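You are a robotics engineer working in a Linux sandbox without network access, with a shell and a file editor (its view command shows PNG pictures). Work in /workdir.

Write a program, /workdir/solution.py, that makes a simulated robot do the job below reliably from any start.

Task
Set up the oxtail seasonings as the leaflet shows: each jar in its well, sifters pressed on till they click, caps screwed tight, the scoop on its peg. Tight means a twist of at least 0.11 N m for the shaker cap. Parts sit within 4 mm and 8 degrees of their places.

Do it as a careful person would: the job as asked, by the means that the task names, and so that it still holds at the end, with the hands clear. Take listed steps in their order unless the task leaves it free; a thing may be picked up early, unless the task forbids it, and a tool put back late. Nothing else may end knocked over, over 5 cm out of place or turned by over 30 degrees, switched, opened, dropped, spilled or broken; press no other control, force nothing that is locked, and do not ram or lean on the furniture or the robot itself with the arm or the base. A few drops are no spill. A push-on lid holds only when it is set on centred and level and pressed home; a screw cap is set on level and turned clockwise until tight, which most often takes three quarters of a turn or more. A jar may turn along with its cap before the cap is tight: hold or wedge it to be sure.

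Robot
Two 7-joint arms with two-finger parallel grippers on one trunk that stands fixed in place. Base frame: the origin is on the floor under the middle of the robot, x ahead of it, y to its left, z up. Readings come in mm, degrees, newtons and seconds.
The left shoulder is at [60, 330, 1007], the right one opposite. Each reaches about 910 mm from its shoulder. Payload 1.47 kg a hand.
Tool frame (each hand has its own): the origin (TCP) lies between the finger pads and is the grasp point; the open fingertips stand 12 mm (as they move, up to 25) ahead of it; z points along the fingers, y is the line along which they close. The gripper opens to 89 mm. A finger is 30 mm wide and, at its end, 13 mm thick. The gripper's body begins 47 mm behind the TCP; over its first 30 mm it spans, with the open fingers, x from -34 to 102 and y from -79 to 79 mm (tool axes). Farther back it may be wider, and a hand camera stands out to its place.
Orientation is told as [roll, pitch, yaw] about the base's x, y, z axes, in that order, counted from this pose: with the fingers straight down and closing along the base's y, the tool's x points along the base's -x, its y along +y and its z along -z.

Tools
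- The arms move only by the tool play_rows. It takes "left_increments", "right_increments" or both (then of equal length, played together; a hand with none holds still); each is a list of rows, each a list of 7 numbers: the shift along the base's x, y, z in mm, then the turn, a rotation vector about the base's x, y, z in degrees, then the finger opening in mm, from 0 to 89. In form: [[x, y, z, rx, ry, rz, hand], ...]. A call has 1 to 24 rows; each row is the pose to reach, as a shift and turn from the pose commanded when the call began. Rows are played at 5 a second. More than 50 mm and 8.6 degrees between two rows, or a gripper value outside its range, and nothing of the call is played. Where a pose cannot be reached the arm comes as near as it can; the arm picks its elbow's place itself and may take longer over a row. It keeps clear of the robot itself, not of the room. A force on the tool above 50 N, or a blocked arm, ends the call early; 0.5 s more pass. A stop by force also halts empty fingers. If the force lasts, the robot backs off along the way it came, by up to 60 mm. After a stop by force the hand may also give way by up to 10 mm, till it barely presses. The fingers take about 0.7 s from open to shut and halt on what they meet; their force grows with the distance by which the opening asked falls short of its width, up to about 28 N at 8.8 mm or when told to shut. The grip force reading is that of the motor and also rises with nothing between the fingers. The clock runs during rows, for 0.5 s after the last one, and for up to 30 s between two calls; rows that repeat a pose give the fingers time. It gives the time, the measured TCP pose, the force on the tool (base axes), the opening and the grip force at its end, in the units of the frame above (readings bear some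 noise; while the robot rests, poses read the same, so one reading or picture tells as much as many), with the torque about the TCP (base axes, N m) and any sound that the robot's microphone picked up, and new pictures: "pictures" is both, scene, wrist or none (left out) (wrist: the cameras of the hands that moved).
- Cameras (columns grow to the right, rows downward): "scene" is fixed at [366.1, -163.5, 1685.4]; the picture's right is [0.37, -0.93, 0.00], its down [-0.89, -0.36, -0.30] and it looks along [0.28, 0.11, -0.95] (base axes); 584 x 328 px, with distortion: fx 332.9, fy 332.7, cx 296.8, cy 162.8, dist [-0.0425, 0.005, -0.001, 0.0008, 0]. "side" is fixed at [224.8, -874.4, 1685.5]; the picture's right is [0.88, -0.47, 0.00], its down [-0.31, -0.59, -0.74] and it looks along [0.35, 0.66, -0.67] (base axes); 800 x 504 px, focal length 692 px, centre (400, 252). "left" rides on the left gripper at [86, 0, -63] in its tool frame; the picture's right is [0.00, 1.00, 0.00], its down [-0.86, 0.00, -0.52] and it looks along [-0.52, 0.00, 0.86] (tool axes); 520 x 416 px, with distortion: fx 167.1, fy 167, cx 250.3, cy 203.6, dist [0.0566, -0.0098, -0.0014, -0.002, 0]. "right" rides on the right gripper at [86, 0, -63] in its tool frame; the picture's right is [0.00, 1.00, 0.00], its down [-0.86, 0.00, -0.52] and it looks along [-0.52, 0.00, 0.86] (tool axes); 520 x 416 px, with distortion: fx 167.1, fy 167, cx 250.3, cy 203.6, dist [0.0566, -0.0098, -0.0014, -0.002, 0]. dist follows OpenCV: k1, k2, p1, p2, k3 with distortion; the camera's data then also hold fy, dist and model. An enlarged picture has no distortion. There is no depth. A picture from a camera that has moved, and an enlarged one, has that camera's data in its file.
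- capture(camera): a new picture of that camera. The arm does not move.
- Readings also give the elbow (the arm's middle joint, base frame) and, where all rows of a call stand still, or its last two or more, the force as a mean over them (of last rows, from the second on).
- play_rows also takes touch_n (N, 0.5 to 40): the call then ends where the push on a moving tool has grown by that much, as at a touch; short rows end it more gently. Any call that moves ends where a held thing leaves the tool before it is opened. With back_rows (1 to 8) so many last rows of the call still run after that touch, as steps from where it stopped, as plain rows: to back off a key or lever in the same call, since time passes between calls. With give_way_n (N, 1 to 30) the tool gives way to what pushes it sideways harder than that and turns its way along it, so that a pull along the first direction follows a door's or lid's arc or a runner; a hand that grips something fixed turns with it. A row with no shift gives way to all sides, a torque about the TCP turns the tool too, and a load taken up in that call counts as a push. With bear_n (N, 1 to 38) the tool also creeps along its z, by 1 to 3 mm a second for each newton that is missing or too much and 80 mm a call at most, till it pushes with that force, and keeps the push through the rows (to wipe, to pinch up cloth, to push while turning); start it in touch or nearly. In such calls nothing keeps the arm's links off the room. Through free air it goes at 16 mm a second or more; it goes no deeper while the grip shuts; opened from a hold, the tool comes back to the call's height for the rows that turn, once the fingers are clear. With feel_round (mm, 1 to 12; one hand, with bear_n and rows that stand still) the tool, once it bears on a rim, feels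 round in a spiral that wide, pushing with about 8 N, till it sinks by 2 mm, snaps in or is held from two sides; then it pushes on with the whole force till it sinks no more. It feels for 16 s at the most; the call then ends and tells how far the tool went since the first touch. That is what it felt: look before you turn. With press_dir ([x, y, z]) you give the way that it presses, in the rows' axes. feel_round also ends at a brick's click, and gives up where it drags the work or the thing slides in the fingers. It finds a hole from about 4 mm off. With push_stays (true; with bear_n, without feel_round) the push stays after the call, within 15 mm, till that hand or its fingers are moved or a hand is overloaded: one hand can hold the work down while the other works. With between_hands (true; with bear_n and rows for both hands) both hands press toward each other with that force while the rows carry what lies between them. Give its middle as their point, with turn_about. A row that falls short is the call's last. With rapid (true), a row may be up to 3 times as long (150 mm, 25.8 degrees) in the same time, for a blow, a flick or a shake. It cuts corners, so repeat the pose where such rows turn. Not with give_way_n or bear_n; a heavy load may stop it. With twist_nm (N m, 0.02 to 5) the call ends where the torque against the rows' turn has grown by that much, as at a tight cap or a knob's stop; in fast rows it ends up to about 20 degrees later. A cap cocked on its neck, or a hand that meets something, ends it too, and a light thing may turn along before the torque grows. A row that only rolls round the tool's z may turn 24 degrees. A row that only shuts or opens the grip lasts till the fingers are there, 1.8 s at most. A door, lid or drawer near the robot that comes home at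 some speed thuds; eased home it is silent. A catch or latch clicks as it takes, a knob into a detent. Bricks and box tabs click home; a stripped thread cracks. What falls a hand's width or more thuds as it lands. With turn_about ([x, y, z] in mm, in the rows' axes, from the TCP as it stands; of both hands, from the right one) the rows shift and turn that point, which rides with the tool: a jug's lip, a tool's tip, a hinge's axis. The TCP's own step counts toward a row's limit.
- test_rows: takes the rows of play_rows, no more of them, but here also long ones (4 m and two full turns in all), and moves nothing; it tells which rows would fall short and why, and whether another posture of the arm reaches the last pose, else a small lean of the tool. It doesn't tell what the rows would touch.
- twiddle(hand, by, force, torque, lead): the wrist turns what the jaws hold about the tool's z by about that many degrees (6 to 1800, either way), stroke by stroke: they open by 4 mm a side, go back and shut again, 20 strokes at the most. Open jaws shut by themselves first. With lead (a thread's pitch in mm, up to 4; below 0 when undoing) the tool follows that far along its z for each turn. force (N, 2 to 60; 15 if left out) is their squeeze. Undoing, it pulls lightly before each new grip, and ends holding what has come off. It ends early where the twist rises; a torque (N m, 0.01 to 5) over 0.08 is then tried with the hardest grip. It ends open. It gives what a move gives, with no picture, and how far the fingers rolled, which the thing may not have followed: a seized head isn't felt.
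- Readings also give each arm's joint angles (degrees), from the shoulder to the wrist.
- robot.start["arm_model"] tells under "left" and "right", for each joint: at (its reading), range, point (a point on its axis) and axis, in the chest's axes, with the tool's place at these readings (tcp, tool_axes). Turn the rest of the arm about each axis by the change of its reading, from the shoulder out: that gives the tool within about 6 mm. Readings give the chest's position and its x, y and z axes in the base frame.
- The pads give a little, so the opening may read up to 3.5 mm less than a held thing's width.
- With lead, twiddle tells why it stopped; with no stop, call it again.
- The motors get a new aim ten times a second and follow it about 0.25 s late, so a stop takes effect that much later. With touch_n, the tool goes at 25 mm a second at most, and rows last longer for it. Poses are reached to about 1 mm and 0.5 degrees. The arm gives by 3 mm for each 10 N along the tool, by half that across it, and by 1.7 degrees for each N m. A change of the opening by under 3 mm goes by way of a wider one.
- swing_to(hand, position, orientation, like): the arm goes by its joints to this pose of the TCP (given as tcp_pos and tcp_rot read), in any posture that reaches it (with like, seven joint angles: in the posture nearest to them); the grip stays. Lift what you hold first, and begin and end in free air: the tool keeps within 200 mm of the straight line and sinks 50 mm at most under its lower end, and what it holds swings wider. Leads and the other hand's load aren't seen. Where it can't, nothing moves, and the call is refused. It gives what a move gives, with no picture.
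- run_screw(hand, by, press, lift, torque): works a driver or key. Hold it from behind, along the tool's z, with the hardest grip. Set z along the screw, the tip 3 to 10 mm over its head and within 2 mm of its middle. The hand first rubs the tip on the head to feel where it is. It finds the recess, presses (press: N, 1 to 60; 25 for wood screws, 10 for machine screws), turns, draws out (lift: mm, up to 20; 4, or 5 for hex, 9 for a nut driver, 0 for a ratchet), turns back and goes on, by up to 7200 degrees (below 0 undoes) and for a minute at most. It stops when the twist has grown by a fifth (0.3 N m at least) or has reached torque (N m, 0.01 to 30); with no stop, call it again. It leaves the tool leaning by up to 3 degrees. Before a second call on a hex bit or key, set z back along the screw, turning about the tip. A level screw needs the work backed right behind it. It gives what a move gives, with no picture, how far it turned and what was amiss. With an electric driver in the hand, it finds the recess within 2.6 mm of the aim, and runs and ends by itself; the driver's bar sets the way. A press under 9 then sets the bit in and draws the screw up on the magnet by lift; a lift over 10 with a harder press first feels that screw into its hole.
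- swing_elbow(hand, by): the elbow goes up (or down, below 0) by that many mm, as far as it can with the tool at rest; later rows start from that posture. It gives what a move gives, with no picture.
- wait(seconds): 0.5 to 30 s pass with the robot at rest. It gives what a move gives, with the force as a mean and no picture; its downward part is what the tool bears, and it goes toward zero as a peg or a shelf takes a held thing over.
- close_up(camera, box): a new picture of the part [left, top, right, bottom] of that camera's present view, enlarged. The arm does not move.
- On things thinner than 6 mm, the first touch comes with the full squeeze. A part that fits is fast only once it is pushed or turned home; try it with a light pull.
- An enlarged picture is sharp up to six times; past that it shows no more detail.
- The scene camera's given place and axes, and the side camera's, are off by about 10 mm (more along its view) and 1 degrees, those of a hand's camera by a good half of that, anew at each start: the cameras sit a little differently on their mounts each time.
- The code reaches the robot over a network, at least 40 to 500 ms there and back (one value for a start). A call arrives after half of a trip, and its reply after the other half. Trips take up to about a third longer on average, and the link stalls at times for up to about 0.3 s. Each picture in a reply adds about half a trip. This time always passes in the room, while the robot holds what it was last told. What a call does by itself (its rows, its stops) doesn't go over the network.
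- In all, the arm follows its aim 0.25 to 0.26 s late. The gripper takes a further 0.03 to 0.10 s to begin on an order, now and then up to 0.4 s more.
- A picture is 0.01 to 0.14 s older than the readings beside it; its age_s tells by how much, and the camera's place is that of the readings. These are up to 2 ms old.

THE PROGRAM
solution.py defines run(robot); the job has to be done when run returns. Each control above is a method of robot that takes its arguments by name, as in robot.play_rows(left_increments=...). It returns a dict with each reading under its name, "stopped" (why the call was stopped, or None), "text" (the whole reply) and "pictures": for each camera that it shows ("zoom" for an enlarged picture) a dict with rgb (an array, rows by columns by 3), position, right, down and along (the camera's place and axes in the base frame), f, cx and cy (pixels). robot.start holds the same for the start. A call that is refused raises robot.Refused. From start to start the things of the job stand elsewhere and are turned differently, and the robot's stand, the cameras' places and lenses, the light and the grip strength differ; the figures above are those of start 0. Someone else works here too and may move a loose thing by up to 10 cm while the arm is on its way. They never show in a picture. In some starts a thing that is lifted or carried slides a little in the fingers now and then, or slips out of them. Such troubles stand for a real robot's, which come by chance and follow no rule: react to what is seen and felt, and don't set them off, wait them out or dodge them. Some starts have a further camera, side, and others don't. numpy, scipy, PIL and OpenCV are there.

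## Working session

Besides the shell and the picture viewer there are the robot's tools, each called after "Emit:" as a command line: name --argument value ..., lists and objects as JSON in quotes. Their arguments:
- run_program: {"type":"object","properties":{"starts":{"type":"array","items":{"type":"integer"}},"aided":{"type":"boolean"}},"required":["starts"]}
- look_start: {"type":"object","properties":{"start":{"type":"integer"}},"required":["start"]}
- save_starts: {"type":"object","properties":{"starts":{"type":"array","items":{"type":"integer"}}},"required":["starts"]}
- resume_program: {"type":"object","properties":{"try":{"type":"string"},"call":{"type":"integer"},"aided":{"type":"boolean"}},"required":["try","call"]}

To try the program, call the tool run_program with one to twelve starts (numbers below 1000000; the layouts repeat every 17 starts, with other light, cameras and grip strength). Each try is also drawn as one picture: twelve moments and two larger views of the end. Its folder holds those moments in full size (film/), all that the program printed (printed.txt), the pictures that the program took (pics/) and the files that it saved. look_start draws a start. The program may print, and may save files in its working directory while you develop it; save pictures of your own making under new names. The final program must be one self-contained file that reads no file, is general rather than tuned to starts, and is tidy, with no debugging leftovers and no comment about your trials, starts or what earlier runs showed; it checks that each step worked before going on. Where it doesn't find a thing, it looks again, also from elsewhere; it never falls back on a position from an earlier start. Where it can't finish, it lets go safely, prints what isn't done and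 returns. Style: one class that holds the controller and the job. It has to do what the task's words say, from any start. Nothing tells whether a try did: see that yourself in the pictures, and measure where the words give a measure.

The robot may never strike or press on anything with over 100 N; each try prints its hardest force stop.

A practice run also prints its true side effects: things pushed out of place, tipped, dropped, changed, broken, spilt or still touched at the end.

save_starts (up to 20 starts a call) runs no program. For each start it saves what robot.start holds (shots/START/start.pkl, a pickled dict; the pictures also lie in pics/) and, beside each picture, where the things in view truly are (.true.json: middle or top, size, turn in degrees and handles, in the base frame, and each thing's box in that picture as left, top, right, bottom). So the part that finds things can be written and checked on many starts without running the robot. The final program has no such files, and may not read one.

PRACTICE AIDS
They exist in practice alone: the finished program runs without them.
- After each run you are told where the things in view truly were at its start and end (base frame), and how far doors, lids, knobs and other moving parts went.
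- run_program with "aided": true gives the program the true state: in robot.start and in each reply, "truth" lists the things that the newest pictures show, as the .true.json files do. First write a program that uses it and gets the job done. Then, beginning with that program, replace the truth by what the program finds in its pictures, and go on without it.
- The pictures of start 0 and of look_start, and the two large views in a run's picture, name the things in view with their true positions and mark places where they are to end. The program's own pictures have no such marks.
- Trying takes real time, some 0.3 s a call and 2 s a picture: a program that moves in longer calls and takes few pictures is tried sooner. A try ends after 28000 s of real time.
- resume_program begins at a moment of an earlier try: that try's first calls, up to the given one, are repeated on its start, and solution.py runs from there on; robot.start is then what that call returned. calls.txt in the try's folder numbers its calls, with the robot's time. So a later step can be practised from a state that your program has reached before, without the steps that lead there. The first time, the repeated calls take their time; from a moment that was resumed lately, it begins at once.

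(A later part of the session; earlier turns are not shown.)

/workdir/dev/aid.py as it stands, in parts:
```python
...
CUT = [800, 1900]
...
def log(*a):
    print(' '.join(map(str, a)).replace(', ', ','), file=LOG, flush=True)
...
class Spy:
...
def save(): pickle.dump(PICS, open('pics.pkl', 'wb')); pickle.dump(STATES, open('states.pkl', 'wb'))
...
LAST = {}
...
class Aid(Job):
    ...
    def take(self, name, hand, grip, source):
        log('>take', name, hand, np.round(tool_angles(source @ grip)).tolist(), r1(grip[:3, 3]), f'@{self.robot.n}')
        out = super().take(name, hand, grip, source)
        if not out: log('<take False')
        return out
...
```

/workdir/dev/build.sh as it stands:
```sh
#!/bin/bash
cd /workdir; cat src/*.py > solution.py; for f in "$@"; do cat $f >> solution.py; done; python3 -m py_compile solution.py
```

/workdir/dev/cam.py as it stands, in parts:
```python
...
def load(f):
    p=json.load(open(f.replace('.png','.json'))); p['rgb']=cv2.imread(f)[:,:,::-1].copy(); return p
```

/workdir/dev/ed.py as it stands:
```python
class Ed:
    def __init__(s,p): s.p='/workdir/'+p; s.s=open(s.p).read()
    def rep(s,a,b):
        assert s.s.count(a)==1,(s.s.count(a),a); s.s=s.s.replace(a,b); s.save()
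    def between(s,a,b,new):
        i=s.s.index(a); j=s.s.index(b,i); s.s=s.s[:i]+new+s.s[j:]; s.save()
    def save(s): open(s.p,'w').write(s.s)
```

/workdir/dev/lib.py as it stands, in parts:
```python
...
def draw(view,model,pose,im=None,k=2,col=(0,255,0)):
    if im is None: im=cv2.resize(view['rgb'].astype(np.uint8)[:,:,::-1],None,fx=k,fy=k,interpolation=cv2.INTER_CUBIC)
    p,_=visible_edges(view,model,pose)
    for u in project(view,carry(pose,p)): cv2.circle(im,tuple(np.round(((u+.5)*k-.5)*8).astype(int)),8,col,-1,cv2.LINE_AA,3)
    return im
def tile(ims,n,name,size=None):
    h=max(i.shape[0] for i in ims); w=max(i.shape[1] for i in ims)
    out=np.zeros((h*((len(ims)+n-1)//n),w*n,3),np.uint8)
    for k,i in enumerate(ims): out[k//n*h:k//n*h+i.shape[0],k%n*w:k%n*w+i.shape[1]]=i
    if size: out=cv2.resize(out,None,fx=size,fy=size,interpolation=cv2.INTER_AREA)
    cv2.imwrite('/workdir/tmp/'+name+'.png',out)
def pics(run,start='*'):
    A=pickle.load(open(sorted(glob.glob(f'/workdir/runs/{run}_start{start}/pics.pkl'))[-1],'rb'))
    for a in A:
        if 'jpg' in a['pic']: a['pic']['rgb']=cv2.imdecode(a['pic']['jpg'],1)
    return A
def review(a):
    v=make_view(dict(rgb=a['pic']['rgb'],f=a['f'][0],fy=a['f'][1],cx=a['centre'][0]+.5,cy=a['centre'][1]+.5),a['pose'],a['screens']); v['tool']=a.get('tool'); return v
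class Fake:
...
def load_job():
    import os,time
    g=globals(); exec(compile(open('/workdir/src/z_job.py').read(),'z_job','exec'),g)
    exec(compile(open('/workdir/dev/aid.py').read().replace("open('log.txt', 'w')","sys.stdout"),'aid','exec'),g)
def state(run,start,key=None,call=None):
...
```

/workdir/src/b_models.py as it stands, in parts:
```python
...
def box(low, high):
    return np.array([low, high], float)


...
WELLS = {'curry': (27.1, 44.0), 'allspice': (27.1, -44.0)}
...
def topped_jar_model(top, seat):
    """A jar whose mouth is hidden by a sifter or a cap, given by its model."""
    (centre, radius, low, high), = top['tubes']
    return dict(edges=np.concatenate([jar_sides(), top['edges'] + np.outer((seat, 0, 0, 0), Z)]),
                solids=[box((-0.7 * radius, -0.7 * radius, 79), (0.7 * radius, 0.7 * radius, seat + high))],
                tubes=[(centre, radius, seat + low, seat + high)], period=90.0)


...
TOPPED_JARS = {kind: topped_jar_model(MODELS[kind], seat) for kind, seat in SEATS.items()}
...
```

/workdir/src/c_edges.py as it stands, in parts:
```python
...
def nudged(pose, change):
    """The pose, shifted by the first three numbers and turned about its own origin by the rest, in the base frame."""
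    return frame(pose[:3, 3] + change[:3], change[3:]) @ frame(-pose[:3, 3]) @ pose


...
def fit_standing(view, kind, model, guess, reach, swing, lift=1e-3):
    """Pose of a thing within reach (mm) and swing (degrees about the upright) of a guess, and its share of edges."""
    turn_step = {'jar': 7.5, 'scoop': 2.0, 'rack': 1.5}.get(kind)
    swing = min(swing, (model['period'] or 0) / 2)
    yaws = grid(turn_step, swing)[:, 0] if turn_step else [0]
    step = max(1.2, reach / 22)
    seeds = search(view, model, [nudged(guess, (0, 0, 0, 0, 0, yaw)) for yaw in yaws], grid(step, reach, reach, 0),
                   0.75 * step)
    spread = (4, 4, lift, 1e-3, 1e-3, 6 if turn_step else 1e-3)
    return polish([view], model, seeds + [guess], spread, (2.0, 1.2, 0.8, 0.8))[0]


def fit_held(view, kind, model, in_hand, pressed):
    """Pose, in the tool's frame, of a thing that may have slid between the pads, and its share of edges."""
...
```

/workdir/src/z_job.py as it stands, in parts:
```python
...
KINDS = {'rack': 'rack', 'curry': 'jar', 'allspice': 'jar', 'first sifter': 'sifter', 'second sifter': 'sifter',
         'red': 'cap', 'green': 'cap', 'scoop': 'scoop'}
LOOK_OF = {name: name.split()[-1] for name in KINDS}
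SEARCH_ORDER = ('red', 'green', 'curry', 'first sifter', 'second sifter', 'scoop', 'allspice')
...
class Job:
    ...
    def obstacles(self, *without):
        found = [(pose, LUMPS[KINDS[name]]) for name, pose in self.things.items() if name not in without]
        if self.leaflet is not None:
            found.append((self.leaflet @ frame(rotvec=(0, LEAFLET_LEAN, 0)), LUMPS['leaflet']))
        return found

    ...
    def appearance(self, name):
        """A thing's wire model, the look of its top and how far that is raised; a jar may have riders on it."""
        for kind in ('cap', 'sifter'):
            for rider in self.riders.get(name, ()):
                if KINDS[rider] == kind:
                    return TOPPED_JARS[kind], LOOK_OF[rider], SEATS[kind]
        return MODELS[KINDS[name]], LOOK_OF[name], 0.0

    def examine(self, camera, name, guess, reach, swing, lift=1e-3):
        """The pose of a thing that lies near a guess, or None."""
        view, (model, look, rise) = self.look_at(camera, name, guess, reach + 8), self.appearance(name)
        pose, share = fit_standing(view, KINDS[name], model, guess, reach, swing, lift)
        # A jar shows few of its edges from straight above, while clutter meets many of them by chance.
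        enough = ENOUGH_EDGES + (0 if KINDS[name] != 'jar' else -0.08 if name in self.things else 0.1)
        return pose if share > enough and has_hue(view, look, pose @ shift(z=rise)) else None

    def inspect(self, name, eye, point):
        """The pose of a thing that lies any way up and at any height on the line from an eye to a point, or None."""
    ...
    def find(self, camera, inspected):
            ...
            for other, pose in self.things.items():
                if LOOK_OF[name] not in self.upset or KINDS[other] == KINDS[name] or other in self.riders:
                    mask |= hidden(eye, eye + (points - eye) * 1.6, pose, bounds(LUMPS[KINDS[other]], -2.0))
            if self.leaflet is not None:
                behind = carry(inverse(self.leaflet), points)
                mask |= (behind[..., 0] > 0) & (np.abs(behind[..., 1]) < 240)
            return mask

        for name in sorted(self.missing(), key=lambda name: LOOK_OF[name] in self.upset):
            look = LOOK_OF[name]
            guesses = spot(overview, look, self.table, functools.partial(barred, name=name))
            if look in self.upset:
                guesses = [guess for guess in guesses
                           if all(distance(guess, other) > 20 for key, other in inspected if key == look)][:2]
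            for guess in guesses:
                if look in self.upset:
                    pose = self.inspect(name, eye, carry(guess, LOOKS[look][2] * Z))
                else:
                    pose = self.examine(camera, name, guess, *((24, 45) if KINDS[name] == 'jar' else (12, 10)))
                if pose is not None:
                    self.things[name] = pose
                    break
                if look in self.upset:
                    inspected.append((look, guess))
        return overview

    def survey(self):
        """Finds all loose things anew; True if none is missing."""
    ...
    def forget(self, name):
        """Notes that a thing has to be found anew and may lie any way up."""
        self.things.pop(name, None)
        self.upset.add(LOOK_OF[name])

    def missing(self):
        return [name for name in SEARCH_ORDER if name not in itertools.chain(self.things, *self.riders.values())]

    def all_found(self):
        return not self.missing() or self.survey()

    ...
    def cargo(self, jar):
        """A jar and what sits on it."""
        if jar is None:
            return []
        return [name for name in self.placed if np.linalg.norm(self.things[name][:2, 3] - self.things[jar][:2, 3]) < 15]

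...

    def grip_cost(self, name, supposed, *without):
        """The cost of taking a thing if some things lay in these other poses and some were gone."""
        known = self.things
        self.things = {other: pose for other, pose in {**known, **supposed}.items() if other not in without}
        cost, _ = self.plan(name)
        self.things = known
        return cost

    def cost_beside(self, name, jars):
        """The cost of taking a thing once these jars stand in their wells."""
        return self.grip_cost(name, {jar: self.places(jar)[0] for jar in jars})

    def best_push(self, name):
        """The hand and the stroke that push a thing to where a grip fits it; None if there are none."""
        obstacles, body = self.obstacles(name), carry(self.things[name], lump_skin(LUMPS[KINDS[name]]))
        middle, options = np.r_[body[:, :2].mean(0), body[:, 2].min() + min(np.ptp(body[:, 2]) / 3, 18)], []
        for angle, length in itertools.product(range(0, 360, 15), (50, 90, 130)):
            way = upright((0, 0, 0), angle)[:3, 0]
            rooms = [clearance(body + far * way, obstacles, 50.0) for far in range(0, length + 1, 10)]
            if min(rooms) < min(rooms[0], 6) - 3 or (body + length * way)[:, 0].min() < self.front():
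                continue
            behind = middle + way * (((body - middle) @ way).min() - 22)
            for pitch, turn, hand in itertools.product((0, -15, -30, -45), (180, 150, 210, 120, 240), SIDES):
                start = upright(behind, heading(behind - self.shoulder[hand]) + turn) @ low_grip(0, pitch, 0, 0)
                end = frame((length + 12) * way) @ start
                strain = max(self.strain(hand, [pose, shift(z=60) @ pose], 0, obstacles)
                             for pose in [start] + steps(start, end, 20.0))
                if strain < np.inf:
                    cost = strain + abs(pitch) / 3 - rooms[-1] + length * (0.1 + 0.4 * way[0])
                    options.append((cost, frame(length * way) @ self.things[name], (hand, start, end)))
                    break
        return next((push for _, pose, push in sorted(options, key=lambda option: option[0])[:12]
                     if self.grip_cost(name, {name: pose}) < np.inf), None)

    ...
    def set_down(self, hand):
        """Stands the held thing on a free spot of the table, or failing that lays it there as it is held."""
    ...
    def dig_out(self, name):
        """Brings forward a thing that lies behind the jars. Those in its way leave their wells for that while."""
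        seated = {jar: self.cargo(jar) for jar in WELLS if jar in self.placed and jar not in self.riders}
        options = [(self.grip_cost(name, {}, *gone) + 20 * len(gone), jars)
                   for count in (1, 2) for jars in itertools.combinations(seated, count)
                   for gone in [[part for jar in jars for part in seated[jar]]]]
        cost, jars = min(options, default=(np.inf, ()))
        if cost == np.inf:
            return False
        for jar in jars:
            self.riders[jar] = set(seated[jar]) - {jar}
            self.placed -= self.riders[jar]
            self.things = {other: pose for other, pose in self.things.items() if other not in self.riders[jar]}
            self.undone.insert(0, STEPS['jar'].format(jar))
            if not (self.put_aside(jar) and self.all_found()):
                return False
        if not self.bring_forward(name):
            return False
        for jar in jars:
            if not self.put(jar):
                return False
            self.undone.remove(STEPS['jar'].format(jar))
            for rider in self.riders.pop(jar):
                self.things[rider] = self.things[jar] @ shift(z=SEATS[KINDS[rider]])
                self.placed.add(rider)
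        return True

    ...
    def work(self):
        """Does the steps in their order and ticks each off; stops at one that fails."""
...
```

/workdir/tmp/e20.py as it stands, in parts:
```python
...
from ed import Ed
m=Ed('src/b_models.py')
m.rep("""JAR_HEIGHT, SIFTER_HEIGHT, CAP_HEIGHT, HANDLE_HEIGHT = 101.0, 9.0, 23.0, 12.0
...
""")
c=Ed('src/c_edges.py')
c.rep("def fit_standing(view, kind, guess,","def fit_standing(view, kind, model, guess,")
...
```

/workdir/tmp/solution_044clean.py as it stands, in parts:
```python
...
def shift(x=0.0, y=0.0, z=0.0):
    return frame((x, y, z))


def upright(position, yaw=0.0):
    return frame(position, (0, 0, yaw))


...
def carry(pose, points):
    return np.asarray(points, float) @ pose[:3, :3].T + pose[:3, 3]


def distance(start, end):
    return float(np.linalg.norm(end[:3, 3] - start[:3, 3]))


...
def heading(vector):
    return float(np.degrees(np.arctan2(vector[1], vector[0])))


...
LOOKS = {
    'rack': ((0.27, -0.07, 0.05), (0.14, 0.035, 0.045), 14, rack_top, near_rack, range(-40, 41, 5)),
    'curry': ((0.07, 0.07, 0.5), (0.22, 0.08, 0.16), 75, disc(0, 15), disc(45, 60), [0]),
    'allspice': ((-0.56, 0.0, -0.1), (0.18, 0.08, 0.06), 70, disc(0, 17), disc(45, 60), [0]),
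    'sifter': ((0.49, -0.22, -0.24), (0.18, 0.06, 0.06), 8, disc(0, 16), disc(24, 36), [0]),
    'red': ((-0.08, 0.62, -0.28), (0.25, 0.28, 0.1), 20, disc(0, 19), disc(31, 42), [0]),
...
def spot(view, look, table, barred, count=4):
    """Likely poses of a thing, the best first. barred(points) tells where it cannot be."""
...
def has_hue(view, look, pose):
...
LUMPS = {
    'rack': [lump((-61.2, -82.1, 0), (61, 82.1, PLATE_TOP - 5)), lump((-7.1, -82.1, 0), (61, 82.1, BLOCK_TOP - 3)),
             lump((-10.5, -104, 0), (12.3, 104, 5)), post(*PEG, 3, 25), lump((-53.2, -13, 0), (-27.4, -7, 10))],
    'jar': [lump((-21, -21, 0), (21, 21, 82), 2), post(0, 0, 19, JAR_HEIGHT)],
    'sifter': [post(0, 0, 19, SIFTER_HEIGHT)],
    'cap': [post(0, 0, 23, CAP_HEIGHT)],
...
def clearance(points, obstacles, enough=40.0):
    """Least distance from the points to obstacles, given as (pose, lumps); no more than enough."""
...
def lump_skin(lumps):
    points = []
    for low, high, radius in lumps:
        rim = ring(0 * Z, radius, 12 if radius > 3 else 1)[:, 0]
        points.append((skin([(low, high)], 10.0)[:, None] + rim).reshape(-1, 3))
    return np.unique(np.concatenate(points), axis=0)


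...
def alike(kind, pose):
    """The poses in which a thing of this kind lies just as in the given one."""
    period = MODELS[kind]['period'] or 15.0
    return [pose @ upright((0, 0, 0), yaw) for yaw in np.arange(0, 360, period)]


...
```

View /workdir/tmp/a.png

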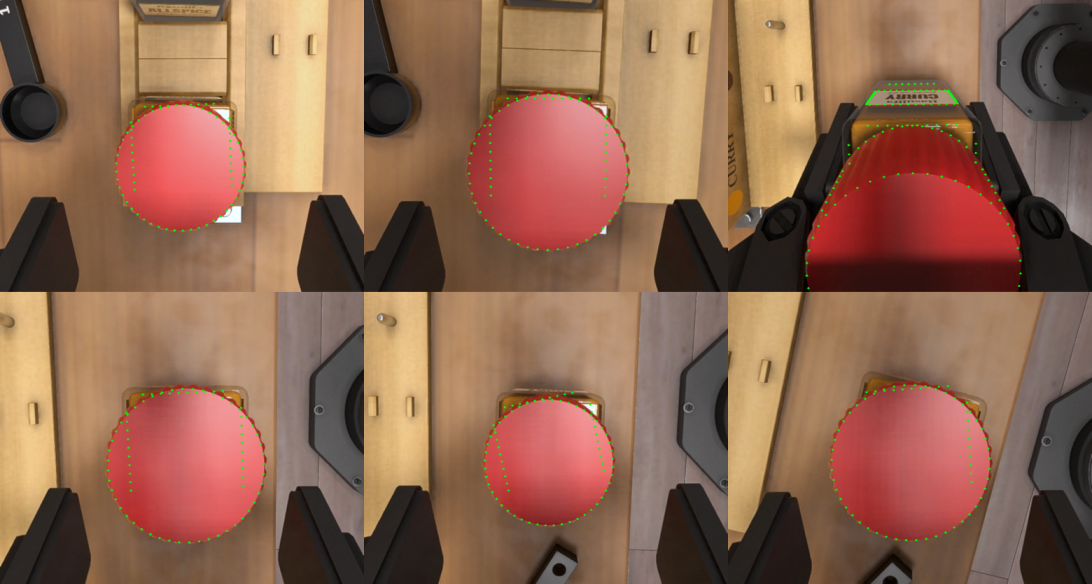

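```bash
cd /workdir && cat > tmp/e22.py <<'EOF'
import sys; sys.path.insert(0,'/workdir/dev')
from ed import Ed
m=Ed('src/b_models.py')
m.rep("""                solids=[box((-0.7 * radius, -0.7 * radius, 79), (0.7 * radius, 0.7 * radius, seat + high))],
""","""                solids=[box((-x, -y, 79), (x, y, seat + high)) for x, y in corners],
""")
m.rep("""    (centre, radius, low, high), = top['tubes']
""","""    (centre, radius, low, high), = top['tubes']
    corners = [upright((0, 0, 0), angle)[:2, 0] * (radius - 1) for angle in range(15, 76, 15)]
""")
c=Ed('src/c_edges.py')
c.rep("6 if turn_step else 1e-3)","6 if swing else 1e-3)")
j=Ed('src/z_job.py')
j.rep("""        pose, share = fit_standing(view, KINDS[name], model, guess, reach, swing, lift)
""","""        # From above, a sifter or a cap hides how its jar is turned.
        swing = 0 if rise and name in self.things else swing
        pose, share = fit_standing(view, KINDS[name], model, guess, reach, swing, lift)
""")
j.between("""        for name in sorted(self.missing(), key=lambda name: LOOK_OF[name] in self.upset):""","""        return overview

    def survey""","""        def sightings(name):
            _, top, rise = self.appearance(name)
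            look, bar = LOOK_OF[name], functools.partial(barred, name=name)
            if rise or look not in self.upset:
                for guess in spot(overview, top, self.table + rise, bar):
                    yield self.examine(camera, name, shift(z=-rise) @ guess, *((24, 45) if name in WELLS else (12, 10)))
            if look in self.upset:
                guesses = [guess for guess in spot(overview, look, self.table, bar)
                           if all(distance(guess, other) > 20 for key, other in inspected if key == look)]
                for guess in guesses[:2]:
                    yield self.inspect(name, eye, carry(guess, LOOKS[look][2] * Z))
                    inspected.append((look, guess))

        for name in sorted(self.missing(), key=lambda name: LOOK_OF[name] in self.upset):
            for pose in sightings(name):
                if pose is not None:
                    self.things[name] = pose
                    break
""")
EOF
python3 tmp/e22.py && cat > tmp/e23.py <<'EOF'
exec(open('/workdir/dev/lib.py').read())
A=pics('046','194'); ims=[]
for i in (52,53,66,67,69,74,75):
    a=A[i]; v=review(a); g=a['guess']
    if i==75: g=upright(g[:3,3],heading(A[74]['guess'][:3,0]))
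    p,s=fit_standing(v,'jar',TOPPED_JARS['cap'],g,a['args'][0],0)
    print(i,round(s,2),(p-g)[:3,3],has_hue(v,'red',p@shift(z=83.8)))
    ims.append(draw(v,TOPPED_JARS['cap'],p,k=1))
a=A[68]; v=review(a); p,s=fit_held(v,'jar',TOPPED_JARS['cap'],a['in_hand'],False); print(s,(p-a['in_hand'])[:3,3]); ims.append(draw(v,TOPPED_JARS['cap'],v['tool']@p,k=1))
v=review(A[76]); print([g[:3,3] for g in spot(v,'red',740+83.8,lambda p:p[...,0]<516)])
tile(ims,4,'a',0.55)
EOF
python3 tmp/e23.py; cat src/*.py | awk 'length>120'
```

```text
52 0.79 [ 0.87 -1.16  0.  ] True
53 0.66 [-0.04 -0.17  0.  ] True
66 0.81 [0.21 0.86 0.  ] True
67 0.55 [-0.1  0.1  0. ] True
69 0.78 [-0.51  0.85  0.  ] True
74 0.88 [-0.4   0.11 -0.  ] True
75 0.79 [0.2 0.1 0. ] True
0.7936507936507936 [ 0.76  0.31 -1.1 ]
[array([558. , -45. , 823.8]), array([549. ,  39. , 823.8]), array([585. , 108. , 823.8]), array([ 630. , -468. ,  823.8])]
```

```bash
cd /workdir && cat > dev/dig.py <<'EOF'


import random
class Dig(Aid):
    """Practice only: a part is left, or put, behind the rack before the jars go in; a lifted-out jar is forgotten once."""
    forced = None
    lost = False
    def free_place(self, hand, *a):
        return super().free_place(hand, *a) if self.forced is None else self.forced
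    def put(self, name, jar=None):
        if self.riders.get(name) and not self.lost and random.random() < 0.6:
            self.lost = True; log('LOST', name); self.forget(name)
        return super().put(name, jar)
    def clear_the_way(self):
        random.seed(int(self.robot.start['left_tcp_pos'][1] * 10))
        loose = [n for n in SEARCH_ORDER if n not in WELLS]
        if all(self.cost_beside(n, WELLS) < np.inf for n in loose):
            for _ in range(12):
                name = random.choice(('red', 'green'))
                spot_ = self.things['rack'] @ shift(random.uniform(96, 112), random.uniform(-50, 50))
                if clearance(carry(spot_, lump_skin(LUMPS['cap'])), self.obstacles(name)) < 10: continue
                _, plan = self.plan(name, alike('cap', spot_))
                if plan is None: continue
                hand, grip, source, self.forced = plan
                if self.take(name, hand, grip, source): self.set_down(hand)
                self.forced = None; self.all_found(); break
        log('BLOCKED', [n for n in loose if self.cost_beside(n, WELLS) == np.inf])
        return min(itertools.permutations(WELLS), key=lambda jars: self.cost_beside(jars[0], ()) + self.cost_beside(jars[1], jars[:1]))
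def run(robot):
    try: Dig(Spy(robot)).run()
    finally: save()
CUT[:] = 560, 1400
EOF
dev/build.sh dev/aid.py dev/dig.py
```

```text
(no output)
```

Emit:
run_program --starts '[194,185,186,191]' --aided true

```text
start 194: the program ran to its end; ended at 692 s after 353 calls; force stops 0; side effects: none; picture: runs/047_start194/film.png
truly, at the start (base frame, mm): square curry jar middle [563.0, 152.0, 790.0], turned -49.0 degrees; square allspice jar middle [738.0, 171.0, 790.0], turned -103.0 degrees; measuring scoop middle [825.0, -59.0, 749.0], turned -76.0 degrees; sifter middle [584.0, 5.0, 744.0], turned 84.0 degrees; shaker cap middle [627.0, -218.0, 751.0], turned 83.0 degrees; sifter middle [680.0, -396.0, 744.0], turned -34.0 degrees; shaker cap middle [733.0, -213.0, 751.0], turned 173.0 degrees
truly, at the end (base frame, mm): square curry jar middle [721.0, 5.0, 798.0], turned 0.0 degrees; square allspice jar middle [721.0, -84.0, 798.0], turned -90.0 degrees; measuring scoop middle [653.0, -40.0, 757.0], turned -90.0 degrees; sifter middle [721.0, -84.0, 847.0], turned 56.0 degrees; shaker cap middle [721.0, 5.0, 843.0], turned -7.0 degrees; sifter middle [721.0, 5.0, 847.0], turned 73.0 degrees; shaker cap middle [721.0, -84.0, 843.0], turned 98.0 degrees; large curried oxtail piece middle [587.0, -524.0, 761.0], turned 131.0 degrees; small curried oxtail piece middle [583.0, -598.0, 761.0], turned -70.0 degrees; pepper sauce pot middle [595.0, 590.0, 756.0], turned -90.0 degrees; large curried oxtail piece middle [587.0, -675.0, 761.0], turned 64.0 degrees; butcher tray middle [620.0, -600.0, 747.0], turned -90.0 degrees; large curried oxtail piece middle [654.0, -525.0, 761.0], turned -70.0 degrees
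All steps are done.

start 185: the program ran to its end; ended at 862 s after 382 calls; force stops 0; side effects: none; picture: runs/047_start185/film.png
truly, at the start (base frame, mm): square curry jar middle [573.0, 59.0, 790.0], turned 162.0 degrees; square allspice jar middle [632.0, 255.0, 790.0], turned 66.0 degrees; measuring scoop middle [790.0, 231.0, 749.0], turned 32.0 degrees; sifter middle [706.0, -94.0, 744.0], turned 178.0 degrees; shaker cap middle [565.0, -114.0, 751.0], turned 23.0 degrees; sifter middle [757.0, -187.0, 744.0], turned 22.0 degrees; shaker cap middle [679.0, -246.0, 751.0], turned 169.0 degrees; pepper sauce pot middle [595.0, 690.0, 756.0], turned -90.0 degrees; large curried oxtail piece middle [586.0, -424.0, 761.0], turned 131.0 degrees; large curried oxtail piece middle [654.0, -425.0, 761.0], turned -70.0 degrees; small curried oxtail piece middle [583.0, -498.0, 761.0], turned -70.0 degrees
truly, at the end (base frame, mm): square curry jar middle [721.0, 104.0, 798.0], turned -92.0 degrees; square allspice jar middle [720.0, 17.0, 798.0], turned -180.0 degrees; measuring scoop middle [655.0, 59.0, 757.0], turned -90.0 degrees; sifter middle [721.0, 104.0, 847.0], turned 131.0 degrees; shaker cap middle [721.0, 104.0, 843.0], turned -24.0 degrees; sifter middle [720.0, 17.0, 847.0], turned 96.0 degrees; shaker cap middle [720.0, 17.0, 843.0], turned 106.0 degrees; small curried oxtail piece middle [583.0, -498.0, 761.0], turned -70.0 degrees; large curried oxtail piece middle [587.0, -575.0, 761.0], turned 64.0 degrees; large curried oxtail piece middle [586.0, -424.0, 761.0], turned 131.0 degrees; butcher tray middle [620.0, -500.0, 747.0], turned -90.0 degrees; large curried oxtail piece middle [654.0, -500.0, 761.0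], turned -3.0 degrees
All steps are done.

start 186: the program ran to its end; ended at 753 s after 378 calls; force stops 0; side effects: none; picture: runs/047_start186/film.png
truly, at the start (base frame, mm): square curry jar middle [707.0, 247.0, 790.0], turned 66.0 degrees; square allspice jar middle [779.0, 141.0, 790.0], turned -66.0 degrees; measuring scoop middle [600.0, 112.0, 749.0], turned -130.0 degrees; sifter middle [790.0, -194.0, 744.0], turned -144.0 degrees; shaker cap middle [683.0, -270.0, 751.0], turned -173.0 degrees; sifter middle [559.0, -223.0, 744.0], turned -125.0 degrees; shaker cap middle [571.0, -135.0, 751.0], turned -114.0 degrees; large curried oxtail piece middle [587.0, -524.0, 761.0], turned 131.0 degrees
truly, at the end (base frame, mm): square curry jar middle [721.0, 4.0, 798.0], turned 178.0 degrees; square allspice jar middle [721.0, -84.0, 798.0], turned 88.0 degrees; measuring scoop middle [654.0, -40.0, 757.0], turned -89.0 degrees; sifter middle [721.0, 4.0, 847.0], turned -117.0 degrees; shaker cap middle [721.0, 4.0, 843.0], turned 95.0 degrees; sifter middle [721.0, -84.0, 847.0], turned 68.0 degrees; shaker cap middle [721.0, -84.0, 843.0], turned -85.0 degrees; large curried oxtail piece middle [587.0, -524.0, 761.0], turned 131.0 degrees; small curried oxtail piece middle [583.0, -598.0, 761.0], turned -70.0 degrees; pepper sauce pot middle [595.0, 590.0, 756.0], turned -90.0 degrees; large curried oxtail piece middle [587.0, -675.0, 761.0], turned 64.0 degrees; butcher tray middle [620.0, -600.0, 747.0], turned -90.0 degrees; large curried oxtail piece middle [654.0, -525.0, 761.0], turned -70.0 degrees
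All steps are done.

start 191: the program ran to its end; ended at 753 s after 364 calls; force stops 0; side effects: none; picture: runs/047_start191/film.png
truly, at the start (base frame, mm): square curry jar middle [575.0, 50.0, 790.0], turned -106.0 degrees; square allspice jar middle [613.0, 331.0, 790.0], turned -137.0 degrees; measuring scoop middle [716.0, 354.0, 749.0], turned 79.0 degrees; sifter middle [622.0, -30.0, 744.0], turned 30.0 degrees; shaker cap middle [718.0, -124.0, 751.0], turned 89.0 degrees; sifter middle [717.0, -39.0, 744.0], turned 171.0 degrees; shaker cap middle [653.0, -139.0, 751.0], turned 179.0 degrees; pepper sauce pot middle [595.0, 740.0, 756.0], turned -90.0 degrees; large curried oxtail piece middle [586.0, -375.0, 761.0], turned 131.0 degrees; large curried oxtail piece middle [654.0, -375.0, 761.0], turned -70.0 degrees; small curried oxtail piece middle [582.0, -449.0, 761.0], turned -70.0 degrees
truly, at the end (base frame, mm): square curry jar middle [721.0, 154.0, 798.0], turned -91.0 degrees; square allspice jar middle [721.0, 66.0, 798.0], turned 179.0 degrees; measuring scoop middle [653.0, 108.0, 757.0], turned -90.0 degrees; sifter middle [721.0, 154.0, 847.0], turned 90.0 degrees; shaker cap middle [721.0, 154.0, 843.0], turned -156.0 degrees; sifter middle [721.0, 66.0, 847.0], turned 144.0 degrees; shaker cap middle [721.0, 66.0, 843.0], turned -33.0 degrees; large curried oxtail piece middle [586.0, -525.0, 761.0], turned 64.0 degrees; small curried oxtail piece middle [582.0, -449.0, 761.0], turned -70.0 degrees; large curried oxtail piece middle [586.0, -375.0, 761.0], turned 131.0 degrees; butcher tray middle [620.0, -450.0, 747.0], turned -90.0 degrees; small curried oxtail piece middle [654.0, -526.0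, 761.0], turned -3.0 degrees
All steps are done.
```

```bash
cd /workdir; for s in 194 185 186 191; do echo == $s; grep "BLOCKED" runs/047_start$s/log.txt; awk '/dig_out/{f=1} /^>put (red|green|scoop)/{if(f)exit} f' runs/047_start$s/log.txt | grep "dig_out\|LOST\|^<\|REJ\|examine.*\(curry\|allspice\)\|held\|left the\|survey\|feel_in\|put_aside" | sed -E 's/prior.*now/now/; s/moved \[[^]]*\]//' | cut -c1-100 | head -24; done
```

```text
== 194
BLOCKED ['scoop']
>dig_out scoop @264
>put_aside curry @264
  p52 examine left curry 0.83  off[-0.1,0.6,-0.4] yaw2 tilt0/0 
  p53 examine left curry 0.64  off[0.0,0.7,-0.4] yaw2 tilt0/0 
  p54 held True 0.83 [1.5,0.6,-0.3] 0 now off[0.4,0.8,-0.5] yaw1 tilt0/0
  p55 examine left curry 0.88  off[0.2,0.4,-0.1] yaw1 tilt0/0 
>put_aside scoop @288
  p57 examine left scoop 0.13  off[35.3,48.9,-0.4] yaw19 tilt0/0 REJECTED
<take False
>survey @293
  p60 examine left curry 0.88  off[0.1,0.5,-0.1] yaw1 tilt0/0 
  p61 examine left curry 0.84  off[0.3,0.6,-0.1] yaw1 tilt0/0 
  p62 held True 0.83 [1.0,0.6,-0.1] 0 now off[0.1,0.5,0.1] yaw1 tilt0/0
  p63 examine left curry 0.69  off[0.7,0.5,-0.4] yaw0 tilt0/0 
  p66 held True 0.92 [-2.5,0.4,0.5] 3 now off[0.0,0.3,0.1] yaw0 tilt7/7
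<hover False
  p67 held True 0.92 [0.1,0.1,-0.4] 0 now off[0.1,0.6,0.3] yaw0 tilt6/6
== 185
BLOCKED ['green']
>dig_out green @230
>put_aside allspice @230
  p46 examine left allspice 0.86  off[0.7,0.7,-0.5] yaw-0 tilt0/0 
  p47 examine left allspice 0.80  off[0.6,1.0,-0.5] yaw-0 tilt0/0 
  p48 held True 0.86 [1.1,1.0,-0.4] 0 now off[0.6,1.0,0.1] yaw0 tilt0/0
  p49 examine left allspice 0.82  off[0.3,0.5,-0.2] yaw0 tilt0/0 
>put_aside green @251
  p52 held True 0.98 [-0.1,0.4,-0.7] 0 now off[-0.1,-0.8,-0.5] yaw-0 tilt0/0
LOST allspice
>survey @274
  p57 examine scene allspice 0.84  off[-0.8,0.6,-0.2] yaw0 tilt0/0 
  p58 examine left allspice 0.83  off[0.5,0.1,-0.2] yaw0 tilt0/0 
  p59 examine left allspice 0.85  off[0.4,0.4,-0.2] yaw0 tilt0/0 
  p60 held True 0.84 [1.3,0.9,2.1] 1 now off[0.9,0.8,-0.4] yaw-0 tilt1/1
>feel_in left 8 @298
  ! 678s #299 l n3 {'bear_n': 8,'feel_round': 5,'press_dir': [0,0,-1]} at[722.3,17.2,818.2] a[90,-19
  p61 examine left allspice 0.88  off[0.0,0.5,-0.5] yaw0 tilt0/0 
  p64 held True 0.92 [-0.2,0.9,3.0] 0 now off[0.7,0.5,0.6] yaw-0 tilt0/0
<screw_tight True
== 186
BLOCKED ['green']
>dig_out green @225
>put_aside allspice @225
  p46 examine right allspice 0.89  off[0.1,-0.1,-0.3] yaw-1 tilt0/0 
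  p47 examine right allspice 0.81  off[0.1,-0.3,-0.3] yaw-1 tilt0/0 
  p48 held True 0.81 [0.8,-0.2,-0.9] 1 now off[0.6,-0.2,-0.1] yaw-0 tilt0/0
  p49 examine right allspice 0.91  off[-0.1,0.4,0.0] yaw0 tilt0/0 
>put_aside green @245
  p52 held True 0.98 [0.5,-0.1,-0.4] 0 now off[-0.2,-0.7,-0.3] yaw-0 tilt0/4
LOST allspice
>survey @265
  p57 examine scene allspice 0.82  off[-0.9,0.8,0.0] yaw1 tilt0/0 
  p58 examine right allspice 0.84  off[-0.1,0.4,0.0] yaw1 tilt0/0 
  p59 examine right allspice 0.78  off[0.0,0.4,0.0] yaw1 tilt0/0 
  p60 held True 0.83 [0.0,0.2,-0.5] 1 now off[0.3,0.3,-0.3] yaw1 tilt0/0
  p61 examine right allspice 0.83  off[0.2,0.2,-0.3] yaw0 tilt0/0 
  p64 held True 0.84 [0.3,-0.2,-0.9] 0 now off[0.0,0.7,0.2] yaw-0 tilt1/1
<screw_tight True
== 191
BLOCKED ['green']
>dig_out green @213
>put_aside allspice @213
  p46 examine left allspice 0.88  off[0.5,-0.3,-1.0] yaw0 tilt0/0 
  p47 examine left allspice 0.71  off[0.5,-0.1,-1.0] yaw0 tilt0/0 
  p48 held True 0.96 [-6.1,0.9,19.8] 1 now off[0.3,-0.6,-0.8] yaw-0 tilt2/2
  p49 examine left allspice 0.80  off[0.3,-0.4,-0.7] yaw-0 tilt0/0 
>put_aside green @234
  p52 held True 0.83 [-1.0,-0.5,-0.8] 0 now off[1.1,0.0,-0.4] yaw-0 tilt0/0
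LOST allspice
>survey @254
  p57 examine scene allspice 0.76  off[-0.8,0.1,-0.7] yaw0 tilt0/0 
  p58 examine left allspice 0.88  off[0.5,-0.5,-0.7] yaw0 tilt0/0 
  p59 examine left allspice 0.91  off[0.4,-0.4,-0.7] yaw0 tilt0/0 
  p60 held True 0.85 [-1.0,-0.7,-0.4] 1 now off[1.2,-0.5,-0.7] yaw-0 tilt1/1
>feel_in left 8 @277
  ! 570s #278 l n3 {'bear_n': 8,'feel_round': 5,'press_dir': [0,0,-1]} at[721.2,65.1,815.0] a[90,-15
  p61 examine left allspice 0.81  off[0.4,0.2,-1.0] yaw-0 tilt0/0 
  p64 held True 0.86 [-0.4,-0.5,-0.7] 0 now off[0.7,0.2,-0.1] yaw-0 tilt1/0
<screw_tight True
```

```bash
cd /workdir && cp -r src tmp/src_047 && python3 - <<'EOF'
import pickle,numpy as np
L=pickle.load(open('tmp/layouts.pkl','rb'))
print(type(L), L[0].keys())
print([ (None if L[n].get('leaflet') is None else np.round(L[n]['leaflet'][:2,3]).tolist()) for n in range(17)])
EOF
cat > dev/monte2.py <<'EOF'
"""monte2.py FIRST LAST: dry planning on the real layouts, with things moved as the hand goes for them"""
exec(open('/workdir/dev/monte.py').read().split("RANGE=")[0])
class Moved(Dry):
    def take(s,name,hand,grip,source):
        if name in s.victims and name not in s.placed:
            s.victims.remove(name); k=KINDS[name]
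            for _ in range(200):
                a=s.rng.uniform(0,2*np.pi); d=s.rng.uniform(50,100)
                p=nudged(s.things[name],np.array([d*np.cos(a),d*np.sin(a),0,0,0,s.rng.uniform(-30,30)])); pts=carry(p,lump_skin(LUMPS[k]))
                if pts[:,0].min()>515 and p[0,3]<865 and clearance(pts,s.obstacles(name))>8: break
            else: return super().take(name,hand,grip,source)
            s.things[name]=p; s.ev.append(f"moved {name} {p[0,3]:.0f},{p[1,3]-s.things['rack'][1,3]:.0f}/{heading(p[:3,0]):.0f}"); return False
        return super().take(name,hand,grip,source)
    def dig_out(s,name):
        s.ev.append('DIG '+name); return super().dig_out(name)
def one(seed):
    n=seed%17; j=Moved(Fake(n)); s=L[n]; j.rng=np.random.default_rng(seed)
    j.table=s['table']; j.things=dict(s['things']); j.leaflet=s['leaflet']; j.ev=[]; j.victims=set(SEARCH_ORDER)
    try: j.work()
    except RuntimeError as e: j.ev.append(str(e))
    return seed,j.undone[:1],j.ev,f"rack {j.things['rack'][1,3]:.0f} leaf {j.leaflet[0,3]:.0f}"
if __name__=='__main__':
    seeds=range(int(sys.argv[1]),int(sys.argv[2])) if len(sys.argv)==3 else map(int,sys.argv[2].split(','))
    bad=n=dig=0
    for seed,undone,ev,text in Pool(2).imap(one,seeds):
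        n+=1; bad+=bool(undone); dig+=any('DIG' in e for e in ev)
        if undone: print(seed,undone,ev[-5:],text,flush=True)
    print(bad,'of',n,'dug',dig)
EOF
(time timeout 560 python3 dev/monte2.py 0 68) 2>&1 | cut -c1-260
```

```text
<class 'dict'> dict_keys(['shoulder', 'opening', 'bias', 'aim', 'mount', 'correction', 'gains', 'table', 'things', 'placed', 'upset', 'leaflet', 'held', 'in_hand', 'sounds', 'gaps'])
[[894.0, -84.0], [885.0, 96.0], [882.0, 90.0], [819.0, 267.0], [894.0, 114.0], [891.0, 81.0], [900.0, 12.0], [900.0, -57.0], [900.0, 114.0], [870.0, -156.0], [888.0, 33.0], [873.0, 75.0], [852.0, 72.0], [849.0, 117.0], [903.0, 63.0], [900.0, 93.0], [885.0, -48.0]]
24 ['the scoop on its peg'] ['moved second sifter 606,101/-21', 'moved red 653,-232/-14', 'moved green 804,-124/20', 'push scoop', 'DIG scoop'] rack -40 leaf 900
25 ['the scoop on its peg'] ['moved red 547,-102/-7', 'moved green 635,-196/3', 'moved scoop 846,-19/86', 'push scoop', 'DIG scoop'] rack 110 leaf 900
59 ['the scoop on its peg'] ['moved red 564,-122/-16', 'moved green 595,-184/-8', 'moved scoop 802,-47/73', 'push scoop', 'DIG scoop'] rack 110 leaf 900
3 of 68 dug 5

real	8m37.941s
user	16m51.815s
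sys	0m0.543s
```

```bash
cd /workdir && cat > tmp/e24.py <<'EOF'
import sys; sys.argv=['x']
exec(open('/workdir/dev/monte2.py').read().split("if __name__")[0])
def two(seed):
    n=seed%17; j=Moved(Fake(n)); s=L[n]; j.rng=np.random.default_rng(seed)
    j.table=s['table']; j.things=dict(s['things']); j.leaflet=s['leaflet']; j.ev=[]; j.victims=set(SEARCH_ORDER)
    j.work(); pickle.dump({k:v for k,v in j.__dict__.items() if k in('table','things','leaflet','placed','riders')},open(f'/workdir/tmp/stuck{seed}.pkl','wb'))
    p=j.things['scoop']; r=j.things['rack']
    out=[seed,j.ev,(p[:2,3]-(0,r[1,3])).round(),round(heading(p[:3,0])),j.leaflet[:2,3],round(heading(j.leaflet[:3,0]))]
    j.things={k:v for k,v in j.things.items() if k in('rack','scoop')}
    out+=[j.plan('scoop')[0], j.best_push('scoop') is not None]
    return out
with Pool(2) as P:
    for o in P.imap(two,(24,25,59)): print(o)
EOF
time python3 tmp/e24.py
```

```text
[24, ['moved scoop 862,-95/-81', 'push scoop', 'moved curry 612,174/-27', 'moved allspice 696,181/-23', 'moved first sifter 637,-316/9', 'moved second sifter 606,101/-21', 'moved red 653,-232/-14', 'moved green 804,-124/20', 'push scoop', 'DIG scoop'], array([862., -95.]), -81, array([900., -57.]), -2, inf, False]
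[25, ['moved curry 742,303/-12', 'moved allspice 686,196/-36', 'moved second sifter 585,41/25', 'moved first sifter 645,-191/17', 'moved red 547,-102/-7', 'moved green 635,-196/3', 'moved scoop 846,-19/86', 'push scoop', 'DIG scoop'], array([846., -19.]), 86, array([900., 114.]), 0, inf, True]
[59, ['moved curry 637,213/-18', 'moved allspice 677,200/-38', 'moved second sifter 537,-97/-26', 'moved first sifter 661,-246/27', 'moved red 564,-122/-16', 'moved green 595,-184/-8', 'moved scoop 802,-47/73', 'push scoop', 'DIG scoop'], array([802., -47.]), 73, array([900., 114.]), 0, inf, True]
real	1m7.272s
user	1m44.573s
sys	0m0.333s
```

```bash
cd /workdir && cat > tmp/e25.py <<'EOF'
import sys; sys.path.insert(0,'/workdir/dev')
from ed import Ed
j=Ed('src/z_job.py')
j.between("    def grip_cost(self, name, supposed, *without):","    def cost_beside",'''    @contextlib.contextmanager
    def supposing(self, moved, gone=()):
        """Plans for a while as if some things lay in other poses and some were gone."""
        known = self.things
        self.things = {name: pose for name, pose in {**known, **moved}.items() if name not in gone}
        yield
        self.things = known

    def grip_cost(self, name, moved):
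        with self.supposing(moved):
            return self.plan(name)[0]

''')
j.rep('''    def best_push(self, name):''','''    def cost_without(self, name, jars):
        """The cost of lifting these jars out and of then getting at a thing, by a grip or else by a push."""
        gone = [part for jar in jars for part in self.cargo(jar)]
        with self.supposing({}, gone):
            cost, plan = self.plan(name)
            return 20 * len(gone) + (200 if plan is None and self.best_push(name) else cost)

    def best_push(self, name):''')
j.between("        seated = {jar: self.cargo(jar) for jar","            self.placed -= self.riders[jar]",'''        seated = [jar for jar in WELLS if jar in self.placed and jar not in self.riders]
        cost, jars = min(((self.cost_without(name, jars), jars) for count in (1, 2)
                          for jars in itertools.combinations(seated, count)), default=(np.inf, ()))
        if cost == np.inf:
            return False
        for jar in jars:
            self.riders[jar] = set(self.cargo(jar)) - {jar}
''')
EOF
python3 tmp/e25.py && cat src/*.py | awk 'length>120'; sed -i 's/print(seed,undone,ev\[-5:\],text,flush=True)/print(seed,undone,ev[-5:],text,flush=True)\n        elif len(sys.argv)>3: print(seed,ev[-7:])/' dev/monte2.py; time python3 dev/monte2.py x 25,59 x | cut -c1-250
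```

```text
25 ['moved green 635,-196/3', 'moved scoop 846,-19/86', 'push scoop', 'DIG scoop', 'aside curry', 'push scoop left [139. -45.   0.] [-16. -60.]', 'aside scoop']
59 ['moved green 595,-184/-8', 'moved scoop 802,-47/73', 'push scoop', 'DIG scoop', 'aside allspice', 'push scoop left [154. -30.   0.] [31. 54.]', 'aside scoop']
0 of 2 dug 2
real	1m19.199s
user	2m23.963s
sys	0m0.270s
```

```bash
cd /workdir && dev/build.sh && python3 -m pyflakes solution.py 2>&1 | head; md5sum solution.py; cp -r src tmp/src_048
```

```text
python3.13: No module named pyflakes
b4d0e6925edf785cf3a8f44eafc9673d  solution.py
```

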